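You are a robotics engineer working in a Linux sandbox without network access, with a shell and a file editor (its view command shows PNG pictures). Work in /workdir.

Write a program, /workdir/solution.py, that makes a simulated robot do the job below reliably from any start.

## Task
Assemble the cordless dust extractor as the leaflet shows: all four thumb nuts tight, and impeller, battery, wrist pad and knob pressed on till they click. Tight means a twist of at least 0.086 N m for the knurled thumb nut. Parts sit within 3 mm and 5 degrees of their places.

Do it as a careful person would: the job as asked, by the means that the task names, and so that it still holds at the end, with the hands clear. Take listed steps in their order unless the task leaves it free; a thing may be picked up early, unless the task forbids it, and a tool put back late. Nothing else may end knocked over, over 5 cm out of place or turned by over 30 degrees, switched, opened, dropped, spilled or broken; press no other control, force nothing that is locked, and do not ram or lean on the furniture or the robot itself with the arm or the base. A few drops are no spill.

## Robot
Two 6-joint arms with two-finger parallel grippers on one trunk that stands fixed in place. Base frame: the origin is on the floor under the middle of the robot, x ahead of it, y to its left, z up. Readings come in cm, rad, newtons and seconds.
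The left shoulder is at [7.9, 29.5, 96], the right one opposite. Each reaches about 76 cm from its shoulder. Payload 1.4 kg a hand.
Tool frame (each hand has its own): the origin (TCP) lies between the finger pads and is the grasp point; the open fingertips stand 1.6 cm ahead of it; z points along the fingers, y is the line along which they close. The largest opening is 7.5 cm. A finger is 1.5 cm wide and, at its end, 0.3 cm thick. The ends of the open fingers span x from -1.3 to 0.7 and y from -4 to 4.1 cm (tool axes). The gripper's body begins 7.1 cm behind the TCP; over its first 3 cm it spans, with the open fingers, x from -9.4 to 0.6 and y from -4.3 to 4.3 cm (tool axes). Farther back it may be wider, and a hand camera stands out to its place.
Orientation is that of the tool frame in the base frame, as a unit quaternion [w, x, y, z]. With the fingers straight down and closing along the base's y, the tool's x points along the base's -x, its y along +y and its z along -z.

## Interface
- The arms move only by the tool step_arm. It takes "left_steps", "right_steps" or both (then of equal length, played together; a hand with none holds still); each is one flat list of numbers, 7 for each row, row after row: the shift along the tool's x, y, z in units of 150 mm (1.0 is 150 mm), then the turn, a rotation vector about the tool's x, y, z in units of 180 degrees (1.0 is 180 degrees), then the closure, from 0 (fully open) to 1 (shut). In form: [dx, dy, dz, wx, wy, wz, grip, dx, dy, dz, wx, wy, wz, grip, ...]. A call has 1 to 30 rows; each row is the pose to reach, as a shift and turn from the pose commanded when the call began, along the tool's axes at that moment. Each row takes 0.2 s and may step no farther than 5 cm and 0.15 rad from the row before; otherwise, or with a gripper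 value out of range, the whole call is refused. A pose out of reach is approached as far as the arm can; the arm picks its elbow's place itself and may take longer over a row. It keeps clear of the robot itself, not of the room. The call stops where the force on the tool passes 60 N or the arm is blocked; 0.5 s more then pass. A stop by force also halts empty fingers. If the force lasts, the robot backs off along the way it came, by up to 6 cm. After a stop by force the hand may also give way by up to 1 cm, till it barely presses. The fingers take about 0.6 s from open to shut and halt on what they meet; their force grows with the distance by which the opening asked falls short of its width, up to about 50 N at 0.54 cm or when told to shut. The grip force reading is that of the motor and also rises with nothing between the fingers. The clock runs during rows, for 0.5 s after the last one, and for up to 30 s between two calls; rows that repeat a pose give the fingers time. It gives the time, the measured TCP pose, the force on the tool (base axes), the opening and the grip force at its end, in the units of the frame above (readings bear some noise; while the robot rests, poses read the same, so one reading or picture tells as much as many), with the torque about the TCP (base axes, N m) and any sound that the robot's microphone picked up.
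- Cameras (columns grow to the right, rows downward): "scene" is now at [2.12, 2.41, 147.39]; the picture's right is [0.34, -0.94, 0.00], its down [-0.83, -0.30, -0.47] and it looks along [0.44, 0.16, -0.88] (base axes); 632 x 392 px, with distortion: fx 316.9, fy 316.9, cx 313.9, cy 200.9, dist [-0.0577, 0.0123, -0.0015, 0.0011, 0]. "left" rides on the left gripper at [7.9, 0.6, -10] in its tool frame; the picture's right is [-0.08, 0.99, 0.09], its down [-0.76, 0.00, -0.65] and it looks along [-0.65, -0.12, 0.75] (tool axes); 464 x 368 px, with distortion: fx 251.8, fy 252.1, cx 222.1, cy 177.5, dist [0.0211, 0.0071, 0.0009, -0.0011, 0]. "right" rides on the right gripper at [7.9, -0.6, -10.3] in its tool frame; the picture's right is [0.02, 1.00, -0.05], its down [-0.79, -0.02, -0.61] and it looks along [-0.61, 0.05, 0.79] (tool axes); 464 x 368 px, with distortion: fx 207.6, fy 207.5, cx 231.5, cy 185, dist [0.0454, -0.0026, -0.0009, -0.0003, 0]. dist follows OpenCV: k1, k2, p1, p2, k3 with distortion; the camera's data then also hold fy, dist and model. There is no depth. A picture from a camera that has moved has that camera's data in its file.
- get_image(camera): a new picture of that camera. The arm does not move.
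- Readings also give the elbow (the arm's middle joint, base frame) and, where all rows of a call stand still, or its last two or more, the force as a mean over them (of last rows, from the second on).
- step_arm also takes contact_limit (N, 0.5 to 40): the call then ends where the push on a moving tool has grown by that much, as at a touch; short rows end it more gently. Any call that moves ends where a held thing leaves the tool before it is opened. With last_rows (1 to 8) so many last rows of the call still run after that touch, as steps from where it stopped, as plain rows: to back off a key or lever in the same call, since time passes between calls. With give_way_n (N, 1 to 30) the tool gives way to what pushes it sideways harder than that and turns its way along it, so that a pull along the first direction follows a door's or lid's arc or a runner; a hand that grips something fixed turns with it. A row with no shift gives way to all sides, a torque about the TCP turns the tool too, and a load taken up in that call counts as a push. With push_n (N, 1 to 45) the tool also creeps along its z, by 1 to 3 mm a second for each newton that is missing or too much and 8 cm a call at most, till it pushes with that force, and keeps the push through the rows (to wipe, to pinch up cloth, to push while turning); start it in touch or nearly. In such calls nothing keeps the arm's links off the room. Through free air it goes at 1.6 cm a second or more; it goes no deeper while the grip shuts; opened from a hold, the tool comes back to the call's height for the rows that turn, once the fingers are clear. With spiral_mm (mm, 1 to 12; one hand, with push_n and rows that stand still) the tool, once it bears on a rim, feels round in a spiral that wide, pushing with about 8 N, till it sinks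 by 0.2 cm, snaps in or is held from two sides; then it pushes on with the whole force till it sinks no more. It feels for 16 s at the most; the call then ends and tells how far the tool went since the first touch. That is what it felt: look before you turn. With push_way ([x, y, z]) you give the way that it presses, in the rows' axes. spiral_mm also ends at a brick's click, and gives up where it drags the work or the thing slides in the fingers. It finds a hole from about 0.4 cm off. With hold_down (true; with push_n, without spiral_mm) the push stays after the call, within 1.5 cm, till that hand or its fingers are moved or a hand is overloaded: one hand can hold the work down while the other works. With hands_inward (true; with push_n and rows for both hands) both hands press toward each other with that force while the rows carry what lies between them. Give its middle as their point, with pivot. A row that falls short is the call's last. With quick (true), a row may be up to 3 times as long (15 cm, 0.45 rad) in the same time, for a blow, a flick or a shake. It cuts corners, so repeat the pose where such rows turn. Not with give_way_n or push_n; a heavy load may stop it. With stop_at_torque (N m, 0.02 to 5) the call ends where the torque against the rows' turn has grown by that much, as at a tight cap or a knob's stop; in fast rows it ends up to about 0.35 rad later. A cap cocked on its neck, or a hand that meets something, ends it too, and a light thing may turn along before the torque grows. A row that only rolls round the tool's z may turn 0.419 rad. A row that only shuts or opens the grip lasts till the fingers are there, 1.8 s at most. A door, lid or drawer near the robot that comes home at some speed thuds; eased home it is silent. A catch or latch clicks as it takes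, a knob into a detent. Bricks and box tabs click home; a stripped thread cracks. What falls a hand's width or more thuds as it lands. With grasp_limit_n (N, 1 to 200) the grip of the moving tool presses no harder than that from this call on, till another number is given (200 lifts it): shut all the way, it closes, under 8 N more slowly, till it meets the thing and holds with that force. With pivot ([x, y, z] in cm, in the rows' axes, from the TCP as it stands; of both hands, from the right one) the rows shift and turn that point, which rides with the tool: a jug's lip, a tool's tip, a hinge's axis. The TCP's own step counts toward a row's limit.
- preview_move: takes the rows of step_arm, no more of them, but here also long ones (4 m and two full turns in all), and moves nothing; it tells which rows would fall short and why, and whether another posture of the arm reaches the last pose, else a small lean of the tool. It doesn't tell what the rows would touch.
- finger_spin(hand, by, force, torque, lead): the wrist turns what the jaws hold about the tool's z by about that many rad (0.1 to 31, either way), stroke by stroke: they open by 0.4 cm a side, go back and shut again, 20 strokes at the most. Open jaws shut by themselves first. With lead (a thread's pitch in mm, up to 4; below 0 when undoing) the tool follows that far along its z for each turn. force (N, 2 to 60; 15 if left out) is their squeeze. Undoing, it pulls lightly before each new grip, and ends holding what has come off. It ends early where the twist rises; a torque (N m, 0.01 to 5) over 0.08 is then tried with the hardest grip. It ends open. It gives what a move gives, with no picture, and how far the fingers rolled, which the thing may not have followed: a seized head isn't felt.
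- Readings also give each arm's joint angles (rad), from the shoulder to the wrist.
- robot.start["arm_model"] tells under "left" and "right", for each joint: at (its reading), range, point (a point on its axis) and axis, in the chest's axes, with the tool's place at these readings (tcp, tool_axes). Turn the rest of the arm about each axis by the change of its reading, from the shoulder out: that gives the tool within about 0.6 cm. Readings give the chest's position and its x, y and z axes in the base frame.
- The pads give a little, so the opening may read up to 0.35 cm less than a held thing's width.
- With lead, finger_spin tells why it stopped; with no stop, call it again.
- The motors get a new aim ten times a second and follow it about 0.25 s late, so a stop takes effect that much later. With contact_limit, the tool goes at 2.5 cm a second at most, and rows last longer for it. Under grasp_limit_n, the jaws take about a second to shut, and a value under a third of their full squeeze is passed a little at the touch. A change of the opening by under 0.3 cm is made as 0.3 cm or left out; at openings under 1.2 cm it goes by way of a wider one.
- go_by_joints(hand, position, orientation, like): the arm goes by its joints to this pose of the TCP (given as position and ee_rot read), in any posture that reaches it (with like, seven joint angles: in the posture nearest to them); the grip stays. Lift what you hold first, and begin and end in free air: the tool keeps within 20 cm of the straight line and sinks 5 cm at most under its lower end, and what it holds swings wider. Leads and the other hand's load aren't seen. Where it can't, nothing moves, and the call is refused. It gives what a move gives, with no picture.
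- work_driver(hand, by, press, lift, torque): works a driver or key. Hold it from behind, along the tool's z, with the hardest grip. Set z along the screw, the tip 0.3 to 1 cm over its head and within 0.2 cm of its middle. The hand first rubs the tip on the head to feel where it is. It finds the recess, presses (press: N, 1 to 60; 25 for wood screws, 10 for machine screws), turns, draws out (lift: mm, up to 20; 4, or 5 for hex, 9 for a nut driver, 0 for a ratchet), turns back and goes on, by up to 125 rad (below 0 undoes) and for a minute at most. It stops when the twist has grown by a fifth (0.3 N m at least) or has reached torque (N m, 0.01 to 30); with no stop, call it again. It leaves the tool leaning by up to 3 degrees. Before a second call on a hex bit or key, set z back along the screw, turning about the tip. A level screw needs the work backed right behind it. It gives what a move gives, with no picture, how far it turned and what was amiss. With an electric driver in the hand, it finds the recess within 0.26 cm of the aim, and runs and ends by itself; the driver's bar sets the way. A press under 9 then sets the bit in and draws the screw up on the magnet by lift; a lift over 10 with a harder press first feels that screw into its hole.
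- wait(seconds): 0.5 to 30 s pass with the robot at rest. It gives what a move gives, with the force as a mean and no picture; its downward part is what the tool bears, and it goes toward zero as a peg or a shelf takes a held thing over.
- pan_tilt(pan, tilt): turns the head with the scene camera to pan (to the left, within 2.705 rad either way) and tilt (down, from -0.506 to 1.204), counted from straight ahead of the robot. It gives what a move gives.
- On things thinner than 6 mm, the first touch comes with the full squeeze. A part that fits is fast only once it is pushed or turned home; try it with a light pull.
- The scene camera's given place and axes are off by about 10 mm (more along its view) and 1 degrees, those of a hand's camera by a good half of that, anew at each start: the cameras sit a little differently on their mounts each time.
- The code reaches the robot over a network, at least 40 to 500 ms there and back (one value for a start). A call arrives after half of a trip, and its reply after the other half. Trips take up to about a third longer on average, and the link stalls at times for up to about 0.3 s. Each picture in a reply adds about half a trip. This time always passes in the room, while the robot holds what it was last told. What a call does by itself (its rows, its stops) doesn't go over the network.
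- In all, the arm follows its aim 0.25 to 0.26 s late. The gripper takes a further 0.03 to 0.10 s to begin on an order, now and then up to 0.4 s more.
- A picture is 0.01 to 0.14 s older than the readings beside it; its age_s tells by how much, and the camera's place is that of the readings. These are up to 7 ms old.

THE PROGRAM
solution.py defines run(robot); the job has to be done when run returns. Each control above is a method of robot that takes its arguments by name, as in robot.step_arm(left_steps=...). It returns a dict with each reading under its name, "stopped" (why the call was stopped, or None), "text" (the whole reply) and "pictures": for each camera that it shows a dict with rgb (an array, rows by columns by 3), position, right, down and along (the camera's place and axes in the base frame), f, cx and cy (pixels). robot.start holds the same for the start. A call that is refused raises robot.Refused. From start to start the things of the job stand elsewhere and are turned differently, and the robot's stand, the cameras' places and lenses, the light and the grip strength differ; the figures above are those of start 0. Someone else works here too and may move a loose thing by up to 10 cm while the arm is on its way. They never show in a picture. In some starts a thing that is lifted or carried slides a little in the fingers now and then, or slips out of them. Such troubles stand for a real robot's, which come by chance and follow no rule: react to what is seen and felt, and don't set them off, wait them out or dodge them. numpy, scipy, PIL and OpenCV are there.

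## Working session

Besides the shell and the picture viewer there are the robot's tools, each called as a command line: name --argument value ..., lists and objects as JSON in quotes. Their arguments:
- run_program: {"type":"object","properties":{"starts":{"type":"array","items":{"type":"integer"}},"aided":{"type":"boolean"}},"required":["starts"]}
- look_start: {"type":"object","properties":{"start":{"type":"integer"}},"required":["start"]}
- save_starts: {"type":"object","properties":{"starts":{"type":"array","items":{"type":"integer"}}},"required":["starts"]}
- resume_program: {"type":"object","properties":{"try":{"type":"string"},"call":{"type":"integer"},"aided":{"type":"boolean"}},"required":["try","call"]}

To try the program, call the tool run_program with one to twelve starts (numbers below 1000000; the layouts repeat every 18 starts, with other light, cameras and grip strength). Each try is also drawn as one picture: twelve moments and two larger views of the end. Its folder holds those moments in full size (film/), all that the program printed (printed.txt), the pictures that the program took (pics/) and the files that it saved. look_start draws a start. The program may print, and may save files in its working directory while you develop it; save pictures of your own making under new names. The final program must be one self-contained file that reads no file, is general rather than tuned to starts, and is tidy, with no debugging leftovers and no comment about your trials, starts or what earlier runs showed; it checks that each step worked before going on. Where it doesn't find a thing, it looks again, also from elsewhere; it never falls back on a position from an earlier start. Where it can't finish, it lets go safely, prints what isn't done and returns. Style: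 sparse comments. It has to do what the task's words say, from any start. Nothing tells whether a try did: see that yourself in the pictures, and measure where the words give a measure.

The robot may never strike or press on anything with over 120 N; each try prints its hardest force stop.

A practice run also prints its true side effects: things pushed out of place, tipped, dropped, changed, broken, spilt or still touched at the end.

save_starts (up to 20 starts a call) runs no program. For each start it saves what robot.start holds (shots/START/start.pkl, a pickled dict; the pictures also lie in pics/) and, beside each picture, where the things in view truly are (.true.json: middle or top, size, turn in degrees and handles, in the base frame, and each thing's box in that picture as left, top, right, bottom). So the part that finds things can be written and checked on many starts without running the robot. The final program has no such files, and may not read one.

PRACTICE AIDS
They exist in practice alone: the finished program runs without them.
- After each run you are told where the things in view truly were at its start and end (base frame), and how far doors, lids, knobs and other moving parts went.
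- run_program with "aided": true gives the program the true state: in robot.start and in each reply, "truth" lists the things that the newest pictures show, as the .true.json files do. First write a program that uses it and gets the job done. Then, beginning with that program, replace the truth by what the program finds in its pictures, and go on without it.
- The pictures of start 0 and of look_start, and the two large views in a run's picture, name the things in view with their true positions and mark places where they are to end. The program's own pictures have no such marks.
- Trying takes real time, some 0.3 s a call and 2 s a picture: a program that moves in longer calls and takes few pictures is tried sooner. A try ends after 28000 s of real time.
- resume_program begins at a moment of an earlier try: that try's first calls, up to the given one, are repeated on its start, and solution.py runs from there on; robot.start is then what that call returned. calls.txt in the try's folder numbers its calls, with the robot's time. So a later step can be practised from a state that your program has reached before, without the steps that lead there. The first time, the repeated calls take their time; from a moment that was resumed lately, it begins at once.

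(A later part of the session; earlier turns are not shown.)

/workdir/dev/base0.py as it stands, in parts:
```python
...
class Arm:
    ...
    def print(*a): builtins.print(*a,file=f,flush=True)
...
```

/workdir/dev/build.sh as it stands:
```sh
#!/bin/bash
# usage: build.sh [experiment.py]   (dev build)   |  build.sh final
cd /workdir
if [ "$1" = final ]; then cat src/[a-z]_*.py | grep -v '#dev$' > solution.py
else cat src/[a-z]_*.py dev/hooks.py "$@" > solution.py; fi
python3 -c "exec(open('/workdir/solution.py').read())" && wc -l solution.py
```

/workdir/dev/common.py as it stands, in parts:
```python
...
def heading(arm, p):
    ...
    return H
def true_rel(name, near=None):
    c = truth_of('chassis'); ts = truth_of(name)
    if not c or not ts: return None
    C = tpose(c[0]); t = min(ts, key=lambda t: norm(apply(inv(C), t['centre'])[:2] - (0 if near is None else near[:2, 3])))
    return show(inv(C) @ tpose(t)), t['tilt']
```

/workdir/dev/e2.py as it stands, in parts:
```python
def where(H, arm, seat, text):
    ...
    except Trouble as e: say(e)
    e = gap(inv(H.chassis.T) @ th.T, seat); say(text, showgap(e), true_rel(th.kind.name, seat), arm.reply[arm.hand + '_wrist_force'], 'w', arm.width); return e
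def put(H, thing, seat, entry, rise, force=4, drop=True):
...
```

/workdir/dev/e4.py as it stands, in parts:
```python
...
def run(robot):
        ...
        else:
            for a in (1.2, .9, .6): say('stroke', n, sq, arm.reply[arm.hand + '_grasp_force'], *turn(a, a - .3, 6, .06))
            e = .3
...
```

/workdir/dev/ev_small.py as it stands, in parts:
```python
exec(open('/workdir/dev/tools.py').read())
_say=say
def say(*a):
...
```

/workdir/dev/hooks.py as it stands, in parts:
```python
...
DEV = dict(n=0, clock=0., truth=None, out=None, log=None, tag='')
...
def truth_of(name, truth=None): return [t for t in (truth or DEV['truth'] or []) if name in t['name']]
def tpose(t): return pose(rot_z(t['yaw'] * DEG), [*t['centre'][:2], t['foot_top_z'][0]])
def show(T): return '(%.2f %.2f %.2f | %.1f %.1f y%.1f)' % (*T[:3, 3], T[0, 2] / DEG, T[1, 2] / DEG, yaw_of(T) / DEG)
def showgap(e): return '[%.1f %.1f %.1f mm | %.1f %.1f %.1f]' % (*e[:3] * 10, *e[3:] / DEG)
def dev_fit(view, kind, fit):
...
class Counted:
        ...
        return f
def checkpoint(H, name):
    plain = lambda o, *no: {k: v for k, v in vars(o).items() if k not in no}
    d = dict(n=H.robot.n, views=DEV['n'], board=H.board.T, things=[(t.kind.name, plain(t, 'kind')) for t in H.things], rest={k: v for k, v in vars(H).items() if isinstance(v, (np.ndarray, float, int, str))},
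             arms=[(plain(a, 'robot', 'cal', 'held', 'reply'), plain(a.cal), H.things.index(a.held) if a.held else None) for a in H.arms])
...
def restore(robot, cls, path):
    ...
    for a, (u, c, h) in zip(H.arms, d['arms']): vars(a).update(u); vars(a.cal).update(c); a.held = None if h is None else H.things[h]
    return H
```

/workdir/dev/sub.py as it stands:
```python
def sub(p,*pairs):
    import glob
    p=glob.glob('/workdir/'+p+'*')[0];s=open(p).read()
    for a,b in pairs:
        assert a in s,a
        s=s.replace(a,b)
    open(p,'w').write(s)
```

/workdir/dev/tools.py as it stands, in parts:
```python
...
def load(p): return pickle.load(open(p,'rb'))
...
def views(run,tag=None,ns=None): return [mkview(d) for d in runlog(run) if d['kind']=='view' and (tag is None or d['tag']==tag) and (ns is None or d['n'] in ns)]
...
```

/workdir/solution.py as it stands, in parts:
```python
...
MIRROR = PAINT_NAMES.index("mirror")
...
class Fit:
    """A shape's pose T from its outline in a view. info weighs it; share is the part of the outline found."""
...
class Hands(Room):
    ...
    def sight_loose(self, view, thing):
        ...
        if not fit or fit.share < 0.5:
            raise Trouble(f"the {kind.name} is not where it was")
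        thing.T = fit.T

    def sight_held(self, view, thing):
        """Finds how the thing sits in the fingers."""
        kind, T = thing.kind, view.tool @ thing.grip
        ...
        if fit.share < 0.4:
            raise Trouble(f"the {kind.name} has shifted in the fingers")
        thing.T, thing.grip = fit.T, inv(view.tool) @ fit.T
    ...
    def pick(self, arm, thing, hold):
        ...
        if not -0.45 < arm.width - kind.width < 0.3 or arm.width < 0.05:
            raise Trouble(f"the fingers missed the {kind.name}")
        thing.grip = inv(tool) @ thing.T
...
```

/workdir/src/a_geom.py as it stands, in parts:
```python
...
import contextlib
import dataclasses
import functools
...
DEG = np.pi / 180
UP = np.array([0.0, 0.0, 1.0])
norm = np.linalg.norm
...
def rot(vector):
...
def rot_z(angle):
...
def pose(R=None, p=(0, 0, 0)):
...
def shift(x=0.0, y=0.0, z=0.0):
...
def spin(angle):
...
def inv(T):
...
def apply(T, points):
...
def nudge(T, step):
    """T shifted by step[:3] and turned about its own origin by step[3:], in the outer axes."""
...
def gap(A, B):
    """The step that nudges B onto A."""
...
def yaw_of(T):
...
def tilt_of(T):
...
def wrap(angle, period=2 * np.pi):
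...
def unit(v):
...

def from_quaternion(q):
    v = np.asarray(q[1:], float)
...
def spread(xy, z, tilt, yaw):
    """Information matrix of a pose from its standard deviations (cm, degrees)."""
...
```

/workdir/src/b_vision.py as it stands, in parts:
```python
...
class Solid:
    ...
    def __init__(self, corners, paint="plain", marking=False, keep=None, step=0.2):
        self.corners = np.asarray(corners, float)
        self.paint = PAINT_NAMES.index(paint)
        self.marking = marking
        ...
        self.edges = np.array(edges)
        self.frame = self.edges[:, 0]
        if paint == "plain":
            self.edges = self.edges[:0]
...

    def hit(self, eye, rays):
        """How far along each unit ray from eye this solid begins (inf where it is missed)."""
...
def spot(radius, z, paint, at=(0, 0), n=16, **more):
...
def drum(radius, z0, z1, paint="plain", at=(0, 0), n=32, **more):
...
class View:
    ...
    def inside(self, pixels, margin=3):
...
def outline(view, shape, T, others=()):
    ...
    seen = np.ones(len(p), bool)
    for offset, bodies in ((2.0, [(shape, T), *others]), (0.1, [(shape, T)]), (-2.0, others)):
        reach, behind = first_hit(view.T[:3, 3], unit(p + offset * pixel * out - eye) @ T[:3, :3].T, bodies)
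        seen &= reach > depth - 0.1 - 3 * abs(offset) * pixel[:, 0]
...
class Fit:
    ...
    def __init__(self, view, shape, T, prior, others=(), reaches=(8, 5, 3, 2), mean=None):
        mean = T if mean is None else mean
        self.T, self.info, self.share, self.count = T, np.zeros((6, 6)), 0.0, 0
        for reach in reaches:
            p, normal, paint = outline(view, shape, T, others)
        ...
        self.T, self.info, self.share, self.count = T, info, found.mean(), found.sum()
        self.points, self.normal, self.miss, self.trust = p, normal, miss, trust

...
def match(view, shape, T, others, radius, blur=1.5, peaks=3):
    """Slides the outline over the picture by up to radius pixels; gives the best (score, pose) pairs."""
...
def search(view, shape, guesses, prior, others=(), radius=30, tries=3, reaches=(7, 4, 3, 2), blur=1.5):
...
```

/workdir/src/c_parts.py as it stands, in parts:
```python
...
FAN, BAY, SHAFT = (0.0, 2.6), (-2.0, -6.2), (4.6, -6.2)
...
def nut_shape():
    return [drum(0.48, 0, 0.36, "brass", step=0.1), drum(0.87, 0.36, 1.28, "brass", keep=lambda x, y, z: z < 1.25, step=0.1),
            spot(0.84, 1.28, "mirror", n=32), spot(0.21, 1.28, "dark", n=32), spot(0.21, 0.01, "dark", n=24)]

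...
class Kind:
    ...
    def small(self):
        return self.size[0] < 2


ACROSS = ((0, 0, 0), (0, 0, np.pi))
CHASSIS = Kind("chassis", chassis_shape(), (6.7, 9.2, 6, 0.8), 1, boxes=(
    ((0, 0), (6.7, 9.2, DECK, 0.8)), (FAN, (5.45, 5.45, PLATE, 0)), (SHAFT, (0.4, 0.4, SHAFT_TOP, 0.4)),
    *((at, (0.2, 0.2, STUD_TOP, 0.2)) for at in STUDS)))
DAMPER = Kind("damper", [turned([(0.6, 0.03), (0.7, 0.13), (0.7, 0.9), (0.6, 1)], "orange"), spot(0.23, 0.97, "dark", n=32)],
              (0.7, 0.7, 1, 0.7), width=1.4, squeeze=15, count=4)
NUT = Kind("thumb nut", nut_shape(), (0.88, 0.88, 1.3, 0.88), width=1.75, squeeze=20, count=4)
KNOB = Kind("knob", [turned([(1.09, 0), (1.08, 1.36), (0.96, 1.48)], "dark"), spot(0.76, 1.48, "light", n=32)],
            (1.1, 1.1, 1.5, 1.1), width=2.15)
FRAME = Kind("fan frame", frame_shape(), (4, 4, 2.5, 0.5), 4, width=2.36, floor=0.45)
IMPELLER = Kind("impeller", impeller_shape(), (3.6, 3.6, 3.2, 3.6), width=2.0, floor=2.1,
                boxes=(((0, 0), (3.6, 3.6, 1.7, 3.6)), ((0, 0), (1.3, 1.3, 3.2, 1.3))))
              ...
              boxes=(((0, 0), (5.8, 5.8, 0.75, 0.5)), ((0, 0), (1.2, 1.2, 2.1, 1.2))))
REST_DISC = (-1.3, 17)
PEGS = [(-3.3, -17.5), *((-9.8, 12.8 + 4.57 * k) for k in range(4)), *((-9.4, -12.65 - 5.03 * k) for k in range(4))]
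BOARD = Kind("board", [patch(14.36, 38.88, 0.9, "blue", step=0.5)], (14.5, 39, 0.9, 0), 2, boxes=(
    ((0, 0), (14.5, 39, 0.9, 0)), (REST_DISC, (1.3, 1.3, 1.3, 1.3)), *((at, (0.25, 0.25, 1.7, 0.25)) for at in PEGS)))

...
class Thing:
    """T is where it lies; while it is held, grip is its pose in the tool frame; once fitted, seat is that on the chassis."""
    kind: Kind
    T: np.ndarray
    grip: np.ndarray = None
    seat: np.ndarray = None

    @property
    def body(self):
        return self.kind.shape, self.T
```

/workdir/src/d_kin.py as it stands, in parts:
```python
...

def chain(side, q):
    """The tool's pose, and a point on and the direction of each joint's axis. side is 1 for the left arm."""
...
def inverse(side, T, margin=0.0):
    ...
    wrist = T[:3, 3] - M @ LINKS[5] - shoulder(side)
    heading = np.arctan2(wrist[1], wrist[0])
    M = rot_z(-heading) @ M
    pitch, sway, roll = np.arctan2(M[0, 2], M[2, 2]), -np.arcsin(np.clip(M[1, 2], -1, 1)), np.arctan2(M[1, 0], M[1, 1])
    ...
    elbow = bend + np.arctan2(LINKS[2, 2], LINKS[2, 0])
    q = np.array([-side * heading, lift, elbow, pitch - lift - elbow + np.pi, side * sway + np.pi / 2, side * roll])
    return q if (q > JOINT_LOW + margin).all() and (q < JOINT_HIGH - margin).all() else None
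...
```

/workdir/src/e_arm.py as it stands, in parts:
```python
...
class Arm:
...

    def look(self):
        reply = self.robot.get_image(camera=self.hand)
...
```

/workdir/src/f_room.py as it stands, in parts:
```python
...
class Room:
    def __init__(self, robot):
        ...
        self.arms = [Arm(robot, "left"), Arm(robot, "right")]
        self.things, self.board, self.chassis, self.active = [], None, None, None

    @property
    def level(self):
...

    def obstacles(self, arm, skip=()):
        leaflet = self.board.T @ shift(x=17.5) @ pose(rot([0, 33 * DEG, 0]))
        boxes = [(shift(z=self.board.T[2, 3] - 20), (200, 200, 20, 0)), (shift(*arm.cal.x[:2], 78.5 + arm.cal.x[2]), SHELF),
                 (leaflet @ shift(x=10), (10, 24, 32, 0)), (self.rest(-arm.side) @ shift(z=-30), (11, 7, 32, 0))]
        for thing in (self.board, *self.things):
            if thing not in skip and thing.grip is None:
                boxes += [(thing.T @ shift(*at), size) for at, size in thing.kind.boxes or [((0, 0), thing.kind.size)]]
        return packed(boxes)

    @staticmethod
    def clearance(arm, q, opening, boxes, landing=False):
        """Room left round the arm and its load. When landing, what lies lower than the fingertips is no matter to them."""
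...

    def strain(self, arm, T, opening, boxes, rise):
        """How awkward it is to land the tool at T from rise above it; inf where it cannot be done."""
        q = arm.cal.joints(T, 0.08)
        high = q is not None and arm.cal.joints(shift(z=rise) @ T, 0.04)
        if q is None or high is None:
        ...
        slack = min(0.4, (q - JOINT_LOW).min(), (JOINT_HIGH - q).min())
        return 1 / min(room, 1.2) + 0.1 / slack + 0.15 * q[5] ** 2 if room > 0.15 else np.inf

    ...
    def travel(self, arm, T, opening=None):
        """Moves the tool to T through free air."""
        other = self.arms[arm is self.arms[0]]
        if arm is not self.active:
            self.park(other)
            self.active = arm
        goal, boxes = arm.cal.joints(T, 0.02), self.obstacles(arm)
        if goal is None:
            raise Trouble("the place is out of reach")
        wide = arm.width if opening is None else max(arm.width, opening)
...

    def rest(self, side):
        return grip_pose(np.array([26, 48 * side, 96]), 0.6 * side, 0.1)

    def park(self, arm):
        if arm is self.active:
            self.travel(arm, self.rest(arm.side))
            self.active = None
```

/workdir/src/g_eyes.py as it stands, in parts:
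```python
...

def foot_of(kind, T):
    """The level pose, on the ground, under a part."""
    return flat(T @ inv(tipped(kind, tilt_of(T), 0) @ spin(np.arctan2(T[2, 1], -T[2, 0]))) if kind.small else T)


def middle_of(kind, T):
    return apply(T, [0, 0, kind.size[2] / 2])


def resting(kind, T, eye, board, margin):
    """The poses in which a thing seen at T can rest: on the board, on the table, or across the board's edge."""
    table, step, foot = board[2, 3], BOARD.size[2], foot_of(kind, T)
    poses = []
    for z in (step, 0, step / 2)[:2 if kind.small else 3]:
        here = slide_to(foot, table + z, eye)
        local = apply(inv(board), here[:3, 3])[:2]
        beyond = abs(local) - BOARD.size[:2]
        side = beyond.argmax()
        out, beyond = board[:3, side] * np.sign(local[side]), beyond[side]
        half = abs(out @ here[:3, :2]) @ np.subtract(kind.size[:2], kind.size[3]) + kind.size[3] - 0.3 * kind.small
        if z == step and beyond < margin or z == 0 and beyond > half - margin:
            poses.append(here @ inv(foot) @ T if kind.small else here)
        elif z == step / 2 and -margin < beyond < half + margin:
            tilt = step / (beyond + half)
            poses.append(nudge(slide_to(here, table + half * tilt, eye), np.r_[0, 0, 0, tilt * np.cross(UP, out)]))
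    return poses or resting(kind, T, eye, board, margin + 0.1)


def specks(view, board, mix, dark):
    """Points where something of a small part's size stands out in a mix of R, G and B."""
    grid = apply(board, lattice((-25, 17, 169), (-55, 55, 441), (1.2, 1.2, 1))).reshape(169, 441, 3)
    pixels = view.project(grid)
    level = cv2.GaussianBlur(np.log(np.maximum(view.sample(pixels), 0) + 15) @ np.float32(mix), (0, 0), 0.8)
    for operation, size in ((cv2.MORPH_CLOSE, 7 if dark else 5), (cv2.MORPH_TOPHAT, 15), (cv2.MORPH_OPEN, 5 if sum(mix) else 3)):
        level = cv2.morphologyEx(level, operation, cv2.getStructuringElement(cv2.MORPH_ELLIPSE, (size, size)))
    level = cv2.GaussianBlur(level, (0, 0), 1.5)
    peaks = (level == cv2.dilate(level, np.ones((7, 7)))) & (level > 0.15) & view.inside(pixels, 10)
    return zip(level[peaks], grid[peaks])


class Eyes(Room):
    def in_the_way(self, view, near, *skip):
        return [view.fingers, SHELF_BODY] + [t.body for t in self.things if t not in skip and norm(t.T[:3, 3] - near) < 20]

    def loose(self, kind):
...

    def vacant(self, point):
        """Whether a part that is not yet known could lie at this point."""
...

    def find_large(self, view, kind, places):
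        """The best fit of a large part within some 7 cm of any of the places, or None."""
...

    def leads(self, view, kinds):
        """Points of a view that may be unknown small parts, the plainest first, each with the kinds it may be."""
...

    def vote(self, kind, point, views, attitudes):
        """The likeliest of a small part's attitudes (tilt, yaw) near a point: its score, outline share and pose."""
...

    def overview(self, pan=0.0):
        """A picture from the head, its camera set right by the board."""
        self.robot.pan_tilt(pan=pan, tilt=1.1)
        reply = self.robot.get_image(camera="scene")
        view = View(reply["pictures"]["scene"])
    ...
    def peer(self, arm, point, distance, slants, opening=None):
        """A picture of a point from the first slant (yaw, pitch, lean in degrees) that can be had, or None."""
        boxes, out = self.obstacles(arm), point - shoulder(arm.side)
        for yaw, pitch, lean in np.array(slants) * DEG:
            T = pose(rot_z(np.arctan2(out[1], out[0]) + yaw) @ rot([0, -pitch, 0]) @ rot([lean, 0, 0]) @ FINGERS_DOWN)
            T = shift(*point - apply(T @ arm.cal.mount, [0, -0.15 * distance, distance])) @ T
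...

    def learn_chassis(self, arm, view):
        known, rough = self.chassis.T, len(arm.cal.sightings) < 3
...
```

View /workdir/v/a.png

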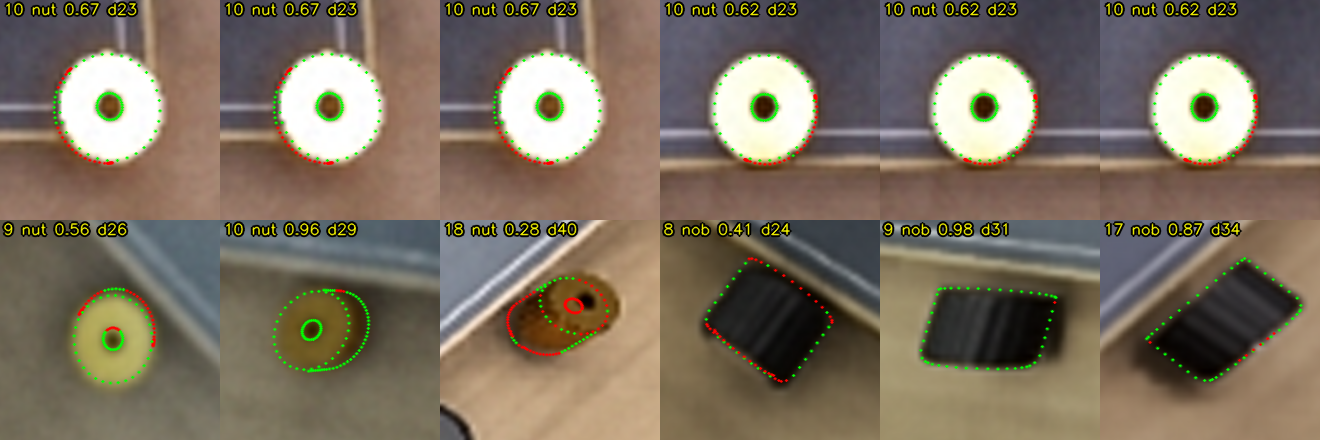

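```bash
cd /workdir && cat > /tmp/ed.py <<'E'
exec(open('/workdir/dev/sub.py').read())
sub('src/b_',('''    for offset, bodies in ((2.0, [(shape, T), *others]), (0.1, [(shape, T)]), (-2.0, others)):
''','''    glaring = [solid for solid in shape if solid.paint == MIRROR]
    for offset, bodies in ((2.0, [(shape, T), *others]), (0.1, [(shape, T)]), (-2.0, [(glaring, T), *others])):
'''))
sub('src/c_',('spot(0.84, 1.28, "mirror", n=32)','drum(0.84, 1.27, 1.28, "mirror")'),
('''    """T is where it lies; while it is held, grip is its pose in the tool frame; once fitted, seat is that on the chassis."""
    kind: Kind
    T: np.ndarray
''','''    """T is where it lies, as seen from eye. Held, it has the pose grip in the tool; fitted, seat on the chassis."""
    kind: Kind
    T: np.ndarray
    eye: np.ndarray = None
'''))
sub('src/a_',('''def from_quaternion''','''def off_line(point, a, b):
    return norm(np.cross(point - a, unit(b - a)))


def from_quaternion'''))
sub('src/b_',('''        self.T, self.info, self.share, self.count = T, np.zeros((6, 6)), 0.0, 0
''','''        self.T, self.info, self.share, self.count, self.eye = T, np.zeros((6, 6)), 0.0, 0, view.T[:3, 3]
'''))
s=open('/workdir/src/g_eyes.py').read()
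a=s.index('    def vote'); b=s.index('    def overview')
s=s[:a]+'''    def vote(self, kind, point, views, attitude):
        """How well a small part in an attitude (tilt, yaw) explains the views near a point: score, outline share, thing."""
        T, scores, fits = shift(*point - 0.6 * UP) @ tipped(kind, *attitude), [], []
        for view in views:
            radius = 1.2 * view.focal[0] / ((point - view.T[:3, 3]) @ view.T[:3, 2])
            for score, at in match(view, kind.shape, T, [view.fingers], radius, 1.0, 1):
                at = resting(kind, at, view.T[:3, 3], self.board.T, 0.1)[0]
                scores.append(score)
                fits.append(Fit(view, kind.shape, at, spread(1, 0.03, 0.3, 3), [view.fingers], (2, 2)))
        if not fits:
            return 0, 0, None
        share, best = np.mean([fit.share for fit in fits]), max(fits, key=merit)
        T = min(resting(kind, best.T, best.eye, self.board.T, 0.2),
                key=lambda at: sum(off_line(at[:3, 3], fit.eye, fit.T[:3, 3]) for fit in fits if fit is not best))
        return np.mean(scores) * share ** 2 * (0.87 if attitude[0] else 1), share, Thing(kind, T, best.eye)

    def identify(self, kinds, point, views):
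        """The best vote for a small part at a point, by the nearest views."""
        near = sorted((v for v in views if self.shows(v, point) and norm(point - v.T[:3, 3]) < SHARP_RANGE),
                      key=lambda v: norm(point - v.T[:3, 3]))[:3]
        votes = [self.vote(kind, point, near, (tilt, 0)) for kind in kinds for tilt in (0, np.pi)[:1 + (kind is not DAMPER)]]
        if 0.3 < max(vote[1] for vote in votes) < 0.88:
            votes += [self.vote(kind, point, near, attitude) for kind in kinds for attitude in TIPPED[24 * (kind is not NUT):]]
        return max(votes, key=lambda vote: vote[0])

    def find_small(self, views, kinds):
        """Adds the small parts of these kinds that the views show and that are not yet known."""
        votes, tried = [], []
        for view in views[::-1]:
            for point, may_be in self.leads(view, kinds):
                may_be = [kind for kind in may_be if not any(kind is was and norm(point - at) < 1.2 for at, was in tried)]
                if may_be and norm(point - view.T[:3, 3]) < SHARP_RANGE:
                    tried += [(point, kind) for kind in may_be]
                    votes.append(self.identify(may_be, point, views))
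        for score, share, thing in sorted((vote for vote in votes if vote[1] > 0.7), key=lambda vote: -vote[0]):
            spare = sum(known.kind is thing.kind for known in self.things) >= thing.kind.count
            say("  small", thing.kind.name, score, share, show(thing.T), self.vacant(thing.middle)); DEV.setdefault("cand", []).append((score, share, thing.T, thing.kind, self.vacant(thing.middle)))  #dev
            if score > (0.4 if spare else 0.17) and self.vacant(thing.middle):
                self.things.append(thing)

'''+s[b:]
s=s.replace('''def middle_of(kind, T):
    return apply(T, [0, 0, kind.size[2] / 2])


''','')
open('/workdir/src/g_eyes.py','w').write(s)
sub('src/c_',('''        return self.kind.shape, self.T
''','''        return self.kind.shape, self.T

    @property
    def middle(self):
        return apply(self.T, [0, 0, self.kind.size[2] / 2])
'''))
open('/workdir/dev/tools.py','a').write('def middle_of(k,T): return Thing(k,T).middle\n')
E
python3 /tmp/ed.py; (python3 dev/ev_small.py 017_start{0,19,20,22,24} > /tmp/o1 2>&1 &  python3 dev/ev_small.py 017_start{8,12,31,32,34} > /tmp/o2 2>&1; wait); cat /tmp/o1 /tmp/o2 | sed 's/per 0.[5-7][0-9]\/[0-9.]*; //g'
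```

```text
017_start0 23s false nob 0.69/1.00 ACC [ -3. -11.]; nut 0.64/0.99; nut 0.60/0.99; nut 0.59/0.98; nut 0.20/0.86 tilt90/90 MISSED []
017_start19 33s false nob 0.70/1.00 ACC [ -6. -15.]; nut 0.66/0.98; nut 0.59/0.95; nut 0.57/0.92; nut 0.45/0.88 MISSED []
017_start20 16s false nob 0.61/0.96 ACC [-13.  10.]; nut 0.48/0.94; nut 0.45/0.92; nut 0.39/0.89; nut 0.37/0.88; false nob 0.19/0.73 MISSED []
017_start22 20s nob 0.68/0.99; nut 0.62/0.96; nut 0.61/0.94; nut 0.51/0.84; nut 0.50/0.84; per 0.44/0.86 MISSED [('damper', array([ 5., 39.]))]
017_start24 18s nut 0.61/0.99; nut 0.60/0.99; nut 0.55/0.94; nut 0.47/0.88; false nob 0.28/0.82 ACC [-16. -18.] MISSED []
017_start8 18s nut 0.65/1.00; nut 0.62/0.98; false nob 0.61/1.00 ACC [-10. -16.]; nut 0.60/0.99; nut 0.53/0.96 MISSED []
017_start12 18s nut 0.51/0.97; nut 0.48/0.92; false nob 0.48/0.89 ACC [-16. -19.]; nut 0.41/0.90; nut 0.37/0.84 MISSED []
017_start31 31s nob 0.72/1.00; nut 0.67/0.99; nut 0.53/0.89; nut 0.52/0.90; nut 0.26/0.87 tilt90/90 MISSED []
017_start32 21s nut 0.55/0.97; nut 0.54/0.87; nut 0.52/0.97; nut 0.38/0.91 tilt32/30 MISSED []
017_start34 14s nut 0.70/1.00; false nob 0.63/1.00 ACC [-13.  -2.]; nut 0.57/0.95; nut 0.46/0.88; nut 0.26/0.91 tilt89/90 MISSED []
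```

```bash
cd /workdir && cat > /tmp/ed.py <<'E'
exec(open('/workdir/dev/sub.py').read())
sub('src/a_',('import dataclasses','import copy\nimport dataclasses'))
sub('src/b_',('''        self.frame = self.edges[:, 0]
''',''),('''    def hit(self''','''    def moved(self, T):
        other = copy.copy(self)
        other.centre, other.planes = apply(T, self.centre), self.planes @ inv(T)
        other.edges = self.edges @ T[:3, :3].T + np.outer([1, 0, 0, 0], T[:3, 3])
        return other

    def hit(self'''),
('''        self.corners = np.asarray(corners, float)
''','''        corners = np.asarray(corners, float)
'''),('self.corners','corners'),
('self.points, self.normal, self.miss, self.trust = p, normal, miss, trust','self.points, self.normal, self.miss, self.trust = p, normal, miss, trust  #dev'))
sub('src/d_',('''def chain(''','''def heading(side, point):
    return np.arctan2(*(point - shoulder(side))[1::-1])


def chain('''),('''    heading = np.arctan2(wrist[1], wrist[0])
    M = rot_z(-heading) @ M''','''    swing = np.arctan2(wrist[1], wrist[0])
    M = rot_z(-swing) @ M'''),('-side * heading,','-side * swing,'))
sub('src/f_',('''    def obstacles(self, arm, skip=()):
        leaflet = self.board.T @ shift(x=17.5) @ pose(rot([0, 33 * DEG, 0]))
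        boxes = [(shift(z=self.board.T[2, 3] - 20), (200, 200, 20, 0)), (shift(*arm.cal.x[:2], 78.5 + arm.cal.x[2]), SHELF),
                 (leaflet @ shift(x=10), (10, 24, 32, 0)), (self.rest(-arm.side) @ shift(z=-30), (11, 7, 32, 0))]
        for thing in (self.board, *self.things):
            if thing not in skip and thing.grip is None:
                boxes += [(thing.T @ shift(*at), size) for at, size in thing.kind.boxes or [((0, 0), thing.kind.size)]]
        return packed(boxes)
''','''    def boxes(self, *skip):
        """The table, the board and what lies on them."""
        boxes = [(shift(z=self.board.T[2, 3] - 20), (200, 200, 20, 0))]
        for thing in (self.board, *self.things):
            if thing not in skip and thing.grip is None:
                boxes += [(thing.T @ shift(*at), size) for at, size in thing.kind.boxes or [((0, 0), thing.kind.size)]]
        return boxes

    def obstacles(self, arm, *skip):
        leaflet = self.board.T @ shift(x=17.5) @ pose(rot([0, 33 * DEG, 0])) @ shift(x=10), (10, 24, 32, 0)
        shelf = shift(*arm.cal.x[:3] + 78.5 * UP), SHELF
        other_hand = self.rest(-arm.side) @ shift(z=-30), (11, 7, 32, 0)
        return packed([*self.boxes(*skip), leaflet, shelf, other_hand])
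'''),
('''        goal, boxes = arm.cal.joints(T, 0.02), self.obstacles(arm)
''','''        if arm.adrift:
            arm.resync()
        goal, boxes = arm.cal.joints(T, 0.02), self.obstacles(arm)
'''),
('''        other = self.arms[arm is self.arms[0]]
        if arm is not self.active:
            self.park(other)
''','''        if arm is not self.active:
            self.park()
'''),
('''    def park(self, arm):
        if arm is self.active:
            self.travel(arm, self.rest(arm.side))
''','''    def park(self):
        if self.active:
            self.travel(self.active, self.rest(self.active.side))
'''),('''    def rest(self, side):''','''    @staticmethod
    def rest(side):'''))
s=open('/workdir/src/g_eyes.py').read()
a=s.index('def resting'); b=s.index('def specks')
s=s[:a]+'''def resting(kind, T, eye, board, margin):
    """The poses in which a large part seen at T can rest: on the board, on the table, or across the board's edge."""
    table, step, poses = board[2, 3], BOARD.size[2], []
    for z in (step, 0, step / 2):
        here = slide_to(flat(T), table + z, eye)
        local = apply(inv(board), here[:3, 3])[:2]
        beyond = abs(local) - BOARD.size[:2]
        side = beyond.argmax()
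        out, beyond = board[:3, side] * np.sign(local[side]), beyond[side]
        half = abs(out @ here[:3, :2]) @ np.subtract(kind.size[:2], kind.size[3]) + kind.size[3]
        if z == step and beyond < margin or z == 0 and beyond > half - margin:
            poses.append(here)
        elif z == step / 2 and -margin < beyond < half + margin:
            tilt = step / (beyond + half)
            poses.append(nudge(slide_to(here, table + half * tilt, eye), np.r_[0, 0, 0, tilt * np.cross(UP, out)]))
    return poses


def perches(point, eye, boxes, margin):
    """Where the line of sight through a point meets the top of a box with room for a small part, the likeliest first."""
    frames, sizes = boxes
    broad = np.flatnonzero(sizes[:, :2].min(1) > 1.5)
    up, ray = frames[broad, 2], point - eye
    points = eye + np.outer((sizes[broad, 2] - up[:, :3] @ eye - up[:, 3]) / (up[:, :3] @ ray), ray)
    doubt = np.maximum(box_distances(boxes, points)[broad].diagonal(), 0.5 - box_distances(boxes, points + 0.6 * UP).min(0))
    return sorted(points[doubt < doubt.min() + margin], key=lambda p: -p[2]) if doubt.min() < 0.29 else []


def perched(kind, T, eye, boxes, margin):
    """The poses in which a small part seen at T can rest."""
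    foot = foot_of(kind, T)
    return [shift(*point - foot) @ T for point in perches(foot, eye, boxes, margin)]


'''+s[b:]
a=s.index('def foot_of'); b=s.index('def resting')
s=s[:a]+'''def foot_of(kind, T):
    """The point on the ground under a small part."""
    middle = [0, 0, kind.size[2] / 2]
    return apply(T, middle) - apply(tipped(kind, tilt_of(T), 0), middle)


'''+s[b:]
a=s.index('    def vacant'); b=s.index('    def find_large')
s=s[:a]+'''    def vacant(self, point, anywhere=False):
        """Whether a part that is not yet known could lie at this point; with anywhere, also on top of a large one."""
        x, y, _ = apply(inv(self.board.T), point)
        taken = [(pose(rot_z(yaw_of(t.T)), t.middle - 15 * UP), (*t.kind.size[:2], 30, t.kind.size[3]))
                 for t in self.things if t.kind.small or not anywhere]
        return -24 < x < 16.5 and abs(y) < 55 and not (taken and box_distances(packed(taken), point[None]).min() < 0.5)

'''+s[b:]
a=s.index('    def leads'); b=s.index('    def overview')
s=s[:a]+'''    def leads(self, view, kinds, anywhere=False):
        """Points of a view that may be unknown small parts, the plainest first, each with the kinds it may be."""
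        boxes = packed(self.boxes())
        found = [(strength, point, [kind for kind in kinds if kind in suits])
                 for mix, suits in SPECKS if set(kinds) & set(suits)
                 for strength, point in specks(view, self.board.T, mix, KNOB in suits)]
        for _, point, may_be in sorted(found, key=lambda lead: -lead[0]):
            for foot in perches(point - 0.6 * UP, view.T[:3, 3] - 0.6 * UP, boxes, 0.1)[:1] or [point - 0.6 * UP]:
                if self.vacant(foot, anywhere) and self.shows(view, foot + 0.6 * UP):
                    yield foot + 0.6 * UP, may_be

    @staticmethod
    def vote(kind, point, views, attitude, boxes):
        """How well a small part in an attitude (tilt, yaw) explains the views near a point: score, outline share, thing."""
        T, scores, fits = shift(*point - 0.6 * UP) @ tipped(kind, *attitude), [], []
        for view in views:
            radius = 1.2 * view.focal[0] / ((point - view.T[:3, 3]) @ view.T[:3, 2])
            for score, at in match(view, kind.shape, T, [view.fingers], radius, 1.0, 1):
                for rest in perched(kind, at, view.T[:3, 3], boxes, 0.1)[:1]:
                    scores.append(score)
                    fits.append(Fit(view, kind.shape, rest, spread(1, 0.03, 0.3, 3), [view.fingers], (2, 2)))
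        if 2 * len(fits) < max(len(views), 1):
            return 0, 0, None
        share, best = np.mean([fit.share for fit in fits]), max(fits, key=merit)
        T = min(perched(kind, best.T, best.eye, boxes, 0.2), default=best.T,
                key=lambda at: sum(off_line(at[:3, 3], fit.eye, fit.T[:3, 3]) for fit in fits if fit is not best))
        return np.mean(scores) * share ** 2 * (0.87 if attitude[0] else 1), share, Thing(kind, T, best.eye)

    def identify(self, kinds, point, views):
        """The best vote for a small part at a point, by the nearest views."""
        boxes = packed(self.boxes())
        near = sorted((v for v in views if self.shows(v, point) and norm(point - v.T[:3, 3]) < SHARP_RANGE),
                      key=lambda v: norm(point - v.T[:3, 3]))[:3]
        votes = [self.vote(kind, point, near, (tilt, 0), boxes) for kind in kinds for tilt in (0, np.pi)[:1 + (kind is not DAMPER)]]
        if 0.3 < max(vote[1] for vote in votes) < 0.88:
            votes += [self.vote(kind, point, near, at, boxes) for kind in kinds for at in TIPPED[24 * (kind is not NUT):]]
        return max(votes, key=lambda vote: vote[0])

    def find_small(self, views, kinds, anywhere=False):
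        """Adds the small parts of these kinds that the views show and that are not yet known."""
        votes, tried = [], []
        for view in views[::-1]:
            for point, may_be in self.leads(view, kinds, anywhere):
                may_be = [kind for kind in may_be if not any(kind is was and norm(point - at) < 1.2 for at, was in tried)]
                if may_be and norm(point - view.T[:3, 3]) < SHARP_RANGE:
                    tried += [(point, kind) for kind in may_be]
                    votes.append(self.identify(may_be, point, views))
        for score, share, thing in sorted((vote for vote in votes if vote[1] > 0.7), key=lambda vote: -vote[0]):
            say("  small", thing.kind.name, score, share, show(thing.T), self.vacant(thing.middle, anywhere)); DEV.setdefault("cand", []).append((score, share, thing.T, thing.kind, self.vacant(thing.middle, anywhere)))  #dev
            if score > (0.17 if self.missing(thing.kind) else 0.4) and self.vacant(thing.middle, anywhere):
                self.things.append(thing)

    def find(self, views, kind, anywhere=False):
        if kind.small:
            self.find_small(views, [kind], anywhere)
            return
        places = apply(self.board.T, lattice((-15, 11, 3), (-40, 40, 7), (BOARD.size[2], BOARD.size[2], 1)))
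        fit = max(filter(None, (self.find_large(view, kind, places) for view in views)), key=merit, default=None)
        if fit:
            self.things.append(Thing(kind, fit.T, fit.eye))

    def seek(self, kind, last_seen=None):
        """Looks about for a missing part: where it was last seen, from the head, and all over the table."""
        def pictures():
            if last_seen is not None and kind.small:
                yield self.glance(last_seen)
            view = self.overview()
            yield [view]
            points = [point for point, _ in itertools.islice(self.leads(view, [kind]), 5)]
            yield from map(self.glance, points if kind.small or last_seen is None else [last_seen])
            if not self.loose(kind):
                points = apply(self.board.T, lattice((-16, 10, 3), (-40, 40, 5), (1.5, 1.5, 1)))
                yield from map(self.glance, sorted(points, key=lambda p: -p[1] if last_seen is None else norm(p - last_seen)))

        say("SEEK", kind.name, last_seen); DEV["tag"] = "seek " + kind.name  #dev
        for views in pictures():
            self.find(views, kind, last_seen is not None)
            if not self.missing(kind):
                return

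'''+s[b:]
s=s.replace('''    def vacant(''','''    def missing(self, kind):
        return sum(thing.kind is kind for thing in self.things) < kind.count

    def vacant(''')
s=s.replace('''    def overview(self, pan=0.0):
        """A picture from the head, its camera set right by the board."""
''','''    def overview(self, pan=0.0):
        """A picture from the head, its camera set right by the board."""
        self.park()
''')
s=s.replace('''    def learn_chassis(''','''    def glance(self, point):
        """Pictures of a point from two sides, by the handier arm."""
        tilts = sorted(itertools.product((10, -10, 30, -30, 50, 70), (0, 20, -20, 40, -40)), key=norm)
        for arm in sorted(self.arms, key=lambda arm: norm(point - shoulder(arm.side)) - 15 * (arm is self.active)):
            looks = (self.peer(arm, point, 22, [(yaw, *tilt) for tilt in tilts], 1.6) for yaw in (-45, 45, 0))
            views = list(itertools.islice(filter(None, looks), 2))
            if views:
                return views
        return []

    def learn_chassis(''')
s=s.replace('''        boxes, out = self.obstacles(arm), point - shoulder(arm.side)
''','''        boxes = self.obstacles(arm)
''').replace('rot_z(np.arctan2(out[1], out[0]) + yaw)','rot_z(heading(arm.side, point) + yaw)')
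open('/workdir/src/g_eyes.py','w').write(s)
sub('src/c_',('REST_DISC = (-1.3, 17)\n',''),('(REST_DISC, (1.3','((-1.3, 17), (1.3'),('width=2.0, floor=2.1,','width=2.0, floor=2.1, squeeze=45,'))
E
python3 /tmp/ed.py
cat > src/h_hands.py <<'E'

# ---------------------------------------------------------------- picking up, moving and setting down

class Hands(Eyes):
    def move_chassis(self, T):
        for thing in self.things:
            if thing.seat is not None:
                thing.T = T @ thing.seat

    def lose(self, thing, point):
        self.things.remove(thing)
        self.last_seen[thing.kind] = np.r_[point[:2], self.level + 0.6]

    def sight_base(self, view, base, slack=0.5):
        """Finds where the chassis stands, by itself or by a part fitted to it."""
        level = pose(rot_z(yaw_of(self.chassis.T)), (*self.chassis.T[:2, 3], self.level)) @ base.seat
        shape, others = base.kind.shape, self.in_the_way(view, base.middle, base)
        prior = spread(slack, 0.05, 0.12, 3 * slack)
        fit = Fit(view, shape, base.T, prior, others, (6, 4, 2, 2), level)
        if fit.share < 0.75:
            guesses = [level @ spin(turn * DEG) for turn in (0, -5, 5)]
            fit = max(fit, search(view, shape, guesses, prior, others) or fit, key=merit)
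        say("  base", view.n, base.kind.name, fit.share, fit.count, showgap(gap(fit.T, level))); dev_fit(view, base.kind, fit)  #dev
        if fit.share < 0.5 or fit.count < 25:
            raise Trouble(f"the {base.kind.name} is not where it was")
        self.move_chassis(fit.T @ inv(base.seat))

    def sight_loose(self, view, thing):
        kind, others = thing.kind, self.in_the_way(view, thing.middle, thing)
        prior = spread(1, 0.03, 0.1, 5) if kind.small else spread(1, 0.4, 4, 6)
        fit = search(view, kind.shape, [thing.T], prior, others, 18, 2, (5, 3, 2))
        if fit and fit.share < 0.7 and not kind.small:
            guesses = [thing.T @ spin(turn * DEG) for turn in range(-14, 15, 7)]
            fit = max(fit, search(view, kind.shape, guesses, prior, others, 45, 5) or fit, key=merit)
        say("  loose", view.n, kind.name, fit and (round(float(fit.share), 2), int(fit.count), showgap(gap(fit.T, thing.T)))); dev_fit(view, kind, fit)  #dev
        if not fit or fit.share < 0.55:
            self.lose(thing, thing.middle)
            raise Trouble(f"the {kind.name} is not where it was")
        if kind.small:
            thing.T = min(perched(kind, fit.T, fit.eye, packed(self.boxes(thing)), 0.2), default=fit.T,
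                          key=lambda T: off_line(T[:3, 3], thing.eye, thing.T[:3, 3]) + 0.2 * abs(T[2, 3] - thing.T[2, 3]))
            return
        doubt, rest = min(((gap(T, fit.T) @ spread(9, 0.25, 1.3, 90) @ gap(T, fit.T), T)
                           for T in resting(kind, fit.T, fit.eye, self.board.T, 0.5)), key=lambda pair: pair[0])
        thing.T = Fit(view, kind.shape, rest, spread(1, 0.02, 0.3, 5), others, (4, 2, 2)).T if doubt < 9 else fit.T
        say("    rest", doubt, showgap(gap(thing.T, rest)))  #dev

    def sight_held(self, view, thing):
        """Finds how the thing sits in the fingers."""
        kind, T = thing.kind, view.tool @ thing.grip
        prior = spread(0.5, 0.01, 0.2, 0.1) if kind.small else spread(0.5, 0.02, 0.7, 2)
        fit = Fit(view, kind.shape, T, prior, [view.fingers], (6, 4, 2, 2))
        if fit.share < 0.7:
            prior = spread(0.5, 0.05, 6, 0.1) if kind.small else spread(0.5, 0.4, 5, 5)
            guesses = [view.tool @ nudge(thing.grip, np.r_[0, 0, 0, 0, turn * DEG, 0]) for turn in (0, -8, 8)]
            other = search(view, kind.shape, guesses, prior, [view.fingers], 20)
            fit = other if other and other.share > fit.share + 0.15 else fit
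        say("  held", view.n, kind.name, fit.share, fit.count, showgap(gap(inv(view.tool) @ fit.T, thing.grip))); dev_fit(view, kind, fit)  #dev
        if fit.share < 0.4:
            raise Trouble(f"the {kind.name} has shifted in the fingers")
        thing.T, thing.grip = fit.T, inv(view.tool) @ fit.T

    def line_up(self, arm, sight, point, tolerance):
        """Hovers so that a dip lands a tool point as at the pose that sight gives; gives that pose."""
        for attempt in range(6):
            goal = sight()
            miss = arm.landing(goal, point)[0]
            height = (apply(arm.tool, point) - apply(goal, point))[2]
            say("  line_up", showgap(miss), "height", height)  #dev
            if not 0.1 < height < 1.3 or norm(miss[:2]) > 0.6 or abs(miss[3:]).max() > 1.5 * DEG:
                q = arm.cal.joints(goal)
                if q is None:
                    raise Trouble("the place is out of reach")
                arm.glide(arm.cal.tool(q - [0, 0.7 / norm((goal[:3, 3] - shoulder(arm.side))[:2]), 0, 0, 0, 0]), pace=1.0)
            elif norm(miss[:2]) < tolerance * (1.2 + 0.3 * attempt):
                break
            arm.trim(goal, point, tolerance)
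        return goal

    def holds(self, arm, thing, T, opening, rise):
        """For each way of holding that is alike under the thing's symmetry: the least strain and its hold."""
        kind, boxes, options = thing.kind, self.obstacles(arm, thing), {}
        for pitch, (k, (x, y, yaw)) in itertools.product(PITCHES, enumerate(kind.holds)):
            hold, key = grip_pose(np.array([x, y, kind.floor]), yaw, pitch), (arm, pitch, k % (len(kind.holds) // kind.fold))
            strain = self.strain(arm, T @ hold, opening, boxes, rise) + (pitch / DEG - 10) ** 2 / 1200
            if strain < options.get(key, (np.inf,))[0]:
                options[key] = strain, hold
        return options

    def takes(self, thing, T):
        return {key: option for arm in self.arms
                for key, option in self.holds(arm, thing, T, thing.kind.opening, thing.kind.headroom).items()}

    @staticmethod
    def carry(takes, puts):
        """The easiest (strain, arm, hold) that suits both ends of a carry."""
        return min(((takes[key][0] + puts[key][0], key[0], takes[key][1]) for key in takes if key in puts),
                   key=lambda plan: plan[0], default=(np.inf, None, None))

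    def pick(self, arm, thing, hold):
        kind = thing.kind
        say("PICK", kind.name, arm.hand, show(thing.T), "pitch", np.arccos(-(thing.T @ hold)[2, 2]) / DEG); DEV["tag"] = "pick " + kind.name  #dev
        self.travel(arm, shift(z=kind.headroom) @ thing.T @ hold, kind.opening)

        def sight():
            self.sight_loose(self.look(arm), thing)
            q = arm.cal.joints(thing.T @ hold)
            if q is None or self.clearance(arm, q, kind.opening, self.obstacles(arm, thing), True) < -0.05:
                raise Trouble(f"the {kind.name} needs another hold")
            return thing.T @ hold

        goal = self.line_up(arm, sight, TIPS, 0.08)
        arm.dip(goal, TIPS, 0 if kind.floor else 3)
        say("  dipped", showgap(gap(arm.tool, goal)))  #dev
        tool = arm.tool
        if not kind.floor:
            thing.T = slide_to(thing.T, thing.T[2, 3] + tool[2, 3] - goal[2, 3], (tool @ arm.cal.mount)[:3, 3])
        arm.grip(0, kind.squeeze)
        say("  gripped", arm.width, arm.reply[arm.hand + "_grasp_force"], showgap(gap(arm.tool, tool)))  #dev
        if not kind.fills(arm.width):
            raise Trouble(f"the fingers missed the {kind.name}")
        thing.grip = inv(tool) @ thing.T
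        thing.grip[1, 3] -= (thing.grip @ hold)[1, 3]
        arm.held = thing
        arm.rise(kind.headroom)

    def release(self, arm, rise):
        thing = arm.held
        thing.T = arm.tool @ thing.grip
        arm.grip(thing.kind.width + 0.8)
        arm.held = thing.grip = None
        arm.rise(rise)

    def turned_to_suit(self, arm, T, rise):
        """Of the poses that are alike to T for the held thing, the turn that is easiest on the arm."""
        thing, boxes = arm.held, self.obstacles(arm)
        kind = thing.kind
        turns = [spin(2 * np.pi * k / kind.fold) for k in range(kind.fold)]
        strains = [self.strain(arm, T @ turn @ inv(thing.grip), kind.width + 0.8, boxes, rise, 0.4) for turn in turns]
        if min(strains) == np.inf:
            raise Trouble(f"the {kind.name} cannot be put there as it is held")
        return turns[np.argmin(strains)]

    def set_down(self, arm, goal):
        """Lands the tool at goal and lets go."""
        rise = arm.held.kind.headroom
        say("SET DOWN", arm.held.kind.name, show(goal @ arm.held.grip)); DEV["tag"] = "set down"  #dev
        self.travel(arm, shift(z=rise) @ goal)
        arm.glide(shift(z=0.5) @ goal, pace=1.0)
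        arm.dip(goal, TIPS, 3)
        self.release(arm, rise)

    def spots(self, thing):
        """Free places on the board for a thing, from the robot's front outward."""
        kind = thing.kind
        radius = norm(np.subtract(kind.size[:2], kind.size[3])) + kind.size[3]
        points = apply(self.board.T, lattice((-12, 11, 24), (-36, 36, 73), (BOARD.size[2], BOARD.size[2], 1)))
        room = box_distances(packed(self.boxes(thing)[2:]), points + 0.2 * UP).min(0) - radius
        spots = []
        for point in sorted(points[room > (1.8 if kind.small else 0.8)], key=lambda p: norm(p[:2] - (34, 0))):
            if len(spots) < 10 and all(norm(point - spot) > 5.5 for spot in spots):
                spots.append(point)
        return spots

    def put_aside(self, arm):
        thing = arm.held
        for spot, yaw in itertools.product(sorted(self.spots(thing), key=lambda p: norm(p - thing.middle)), (0, 1, 2)):
            with contextlib.suppress(Trouble):
                T = pose(rot_z(yaw_of(thing.T) + yaw), spot)
                goal = T @ self.turned_to_suit(arm, T, thing.kind.headroom) @ inv(thing.grip)
                break
        else:
            raise Trouble(f"there is no free place for the {thing.kind.name}")
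        self.set_down(arm, goal)

    def relay(self, thing, puts):
        """Moves a thing to a free place from which it can be taken as one of puts asks."""
        kind, takes, plans = thing.kind, self.takes(thing, thing.T), []
        for spot, yaw in itertools.product(self.spots(thing), np.arange(0, 360 / kind.fold, 30) * DEG):
            T = pose(rot_z(yaw), spot)
            between = self.takes(thing, T)
            strain, arm, hold = self.carry(takes, between)
            plans.append((strain + min(self.carry(between, puts)[0], 50 + norm(spot[:2] - (34, 0))), arm, hold, T))
        strain, arm, hold, T = min(plans, key=lambda plan: plan[0], default=[np.inf] * 4)
        if strain == np.inf:
            raise Trouble(f"the {kind.name} cannot be got at")
        self.pick(arm, thing, hold)
        self.set_down(arm, T @ self.turned_to_suit(arm, T, kind.headroom) @ inv(thing.grip))

    def stand_up(self, thing):
        """Rights a small part: the fingers take it leaning one way and set it down leaning the other."""
        kind, tilt, plans = thing.kind, tilt_of(thing.T), []
        foot, top = foot_of(kind, thing.T), np.arctan2(thing.T[1, 2], thing.T[0, 2])
        yaws = np.arange(12) * np.pi / 6
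        # Each way of facing the part, with how far its top is then tipped forward.
        facings = [(yaw, s * np.pi) for yaw in yaws for s in (1, -1)] if tilt > 3 else [(top, tilt), (top + np.pi, -tilt)]
        facings += [(yaw, -lean) for yaw, lean in facings if kind is DAMPER]
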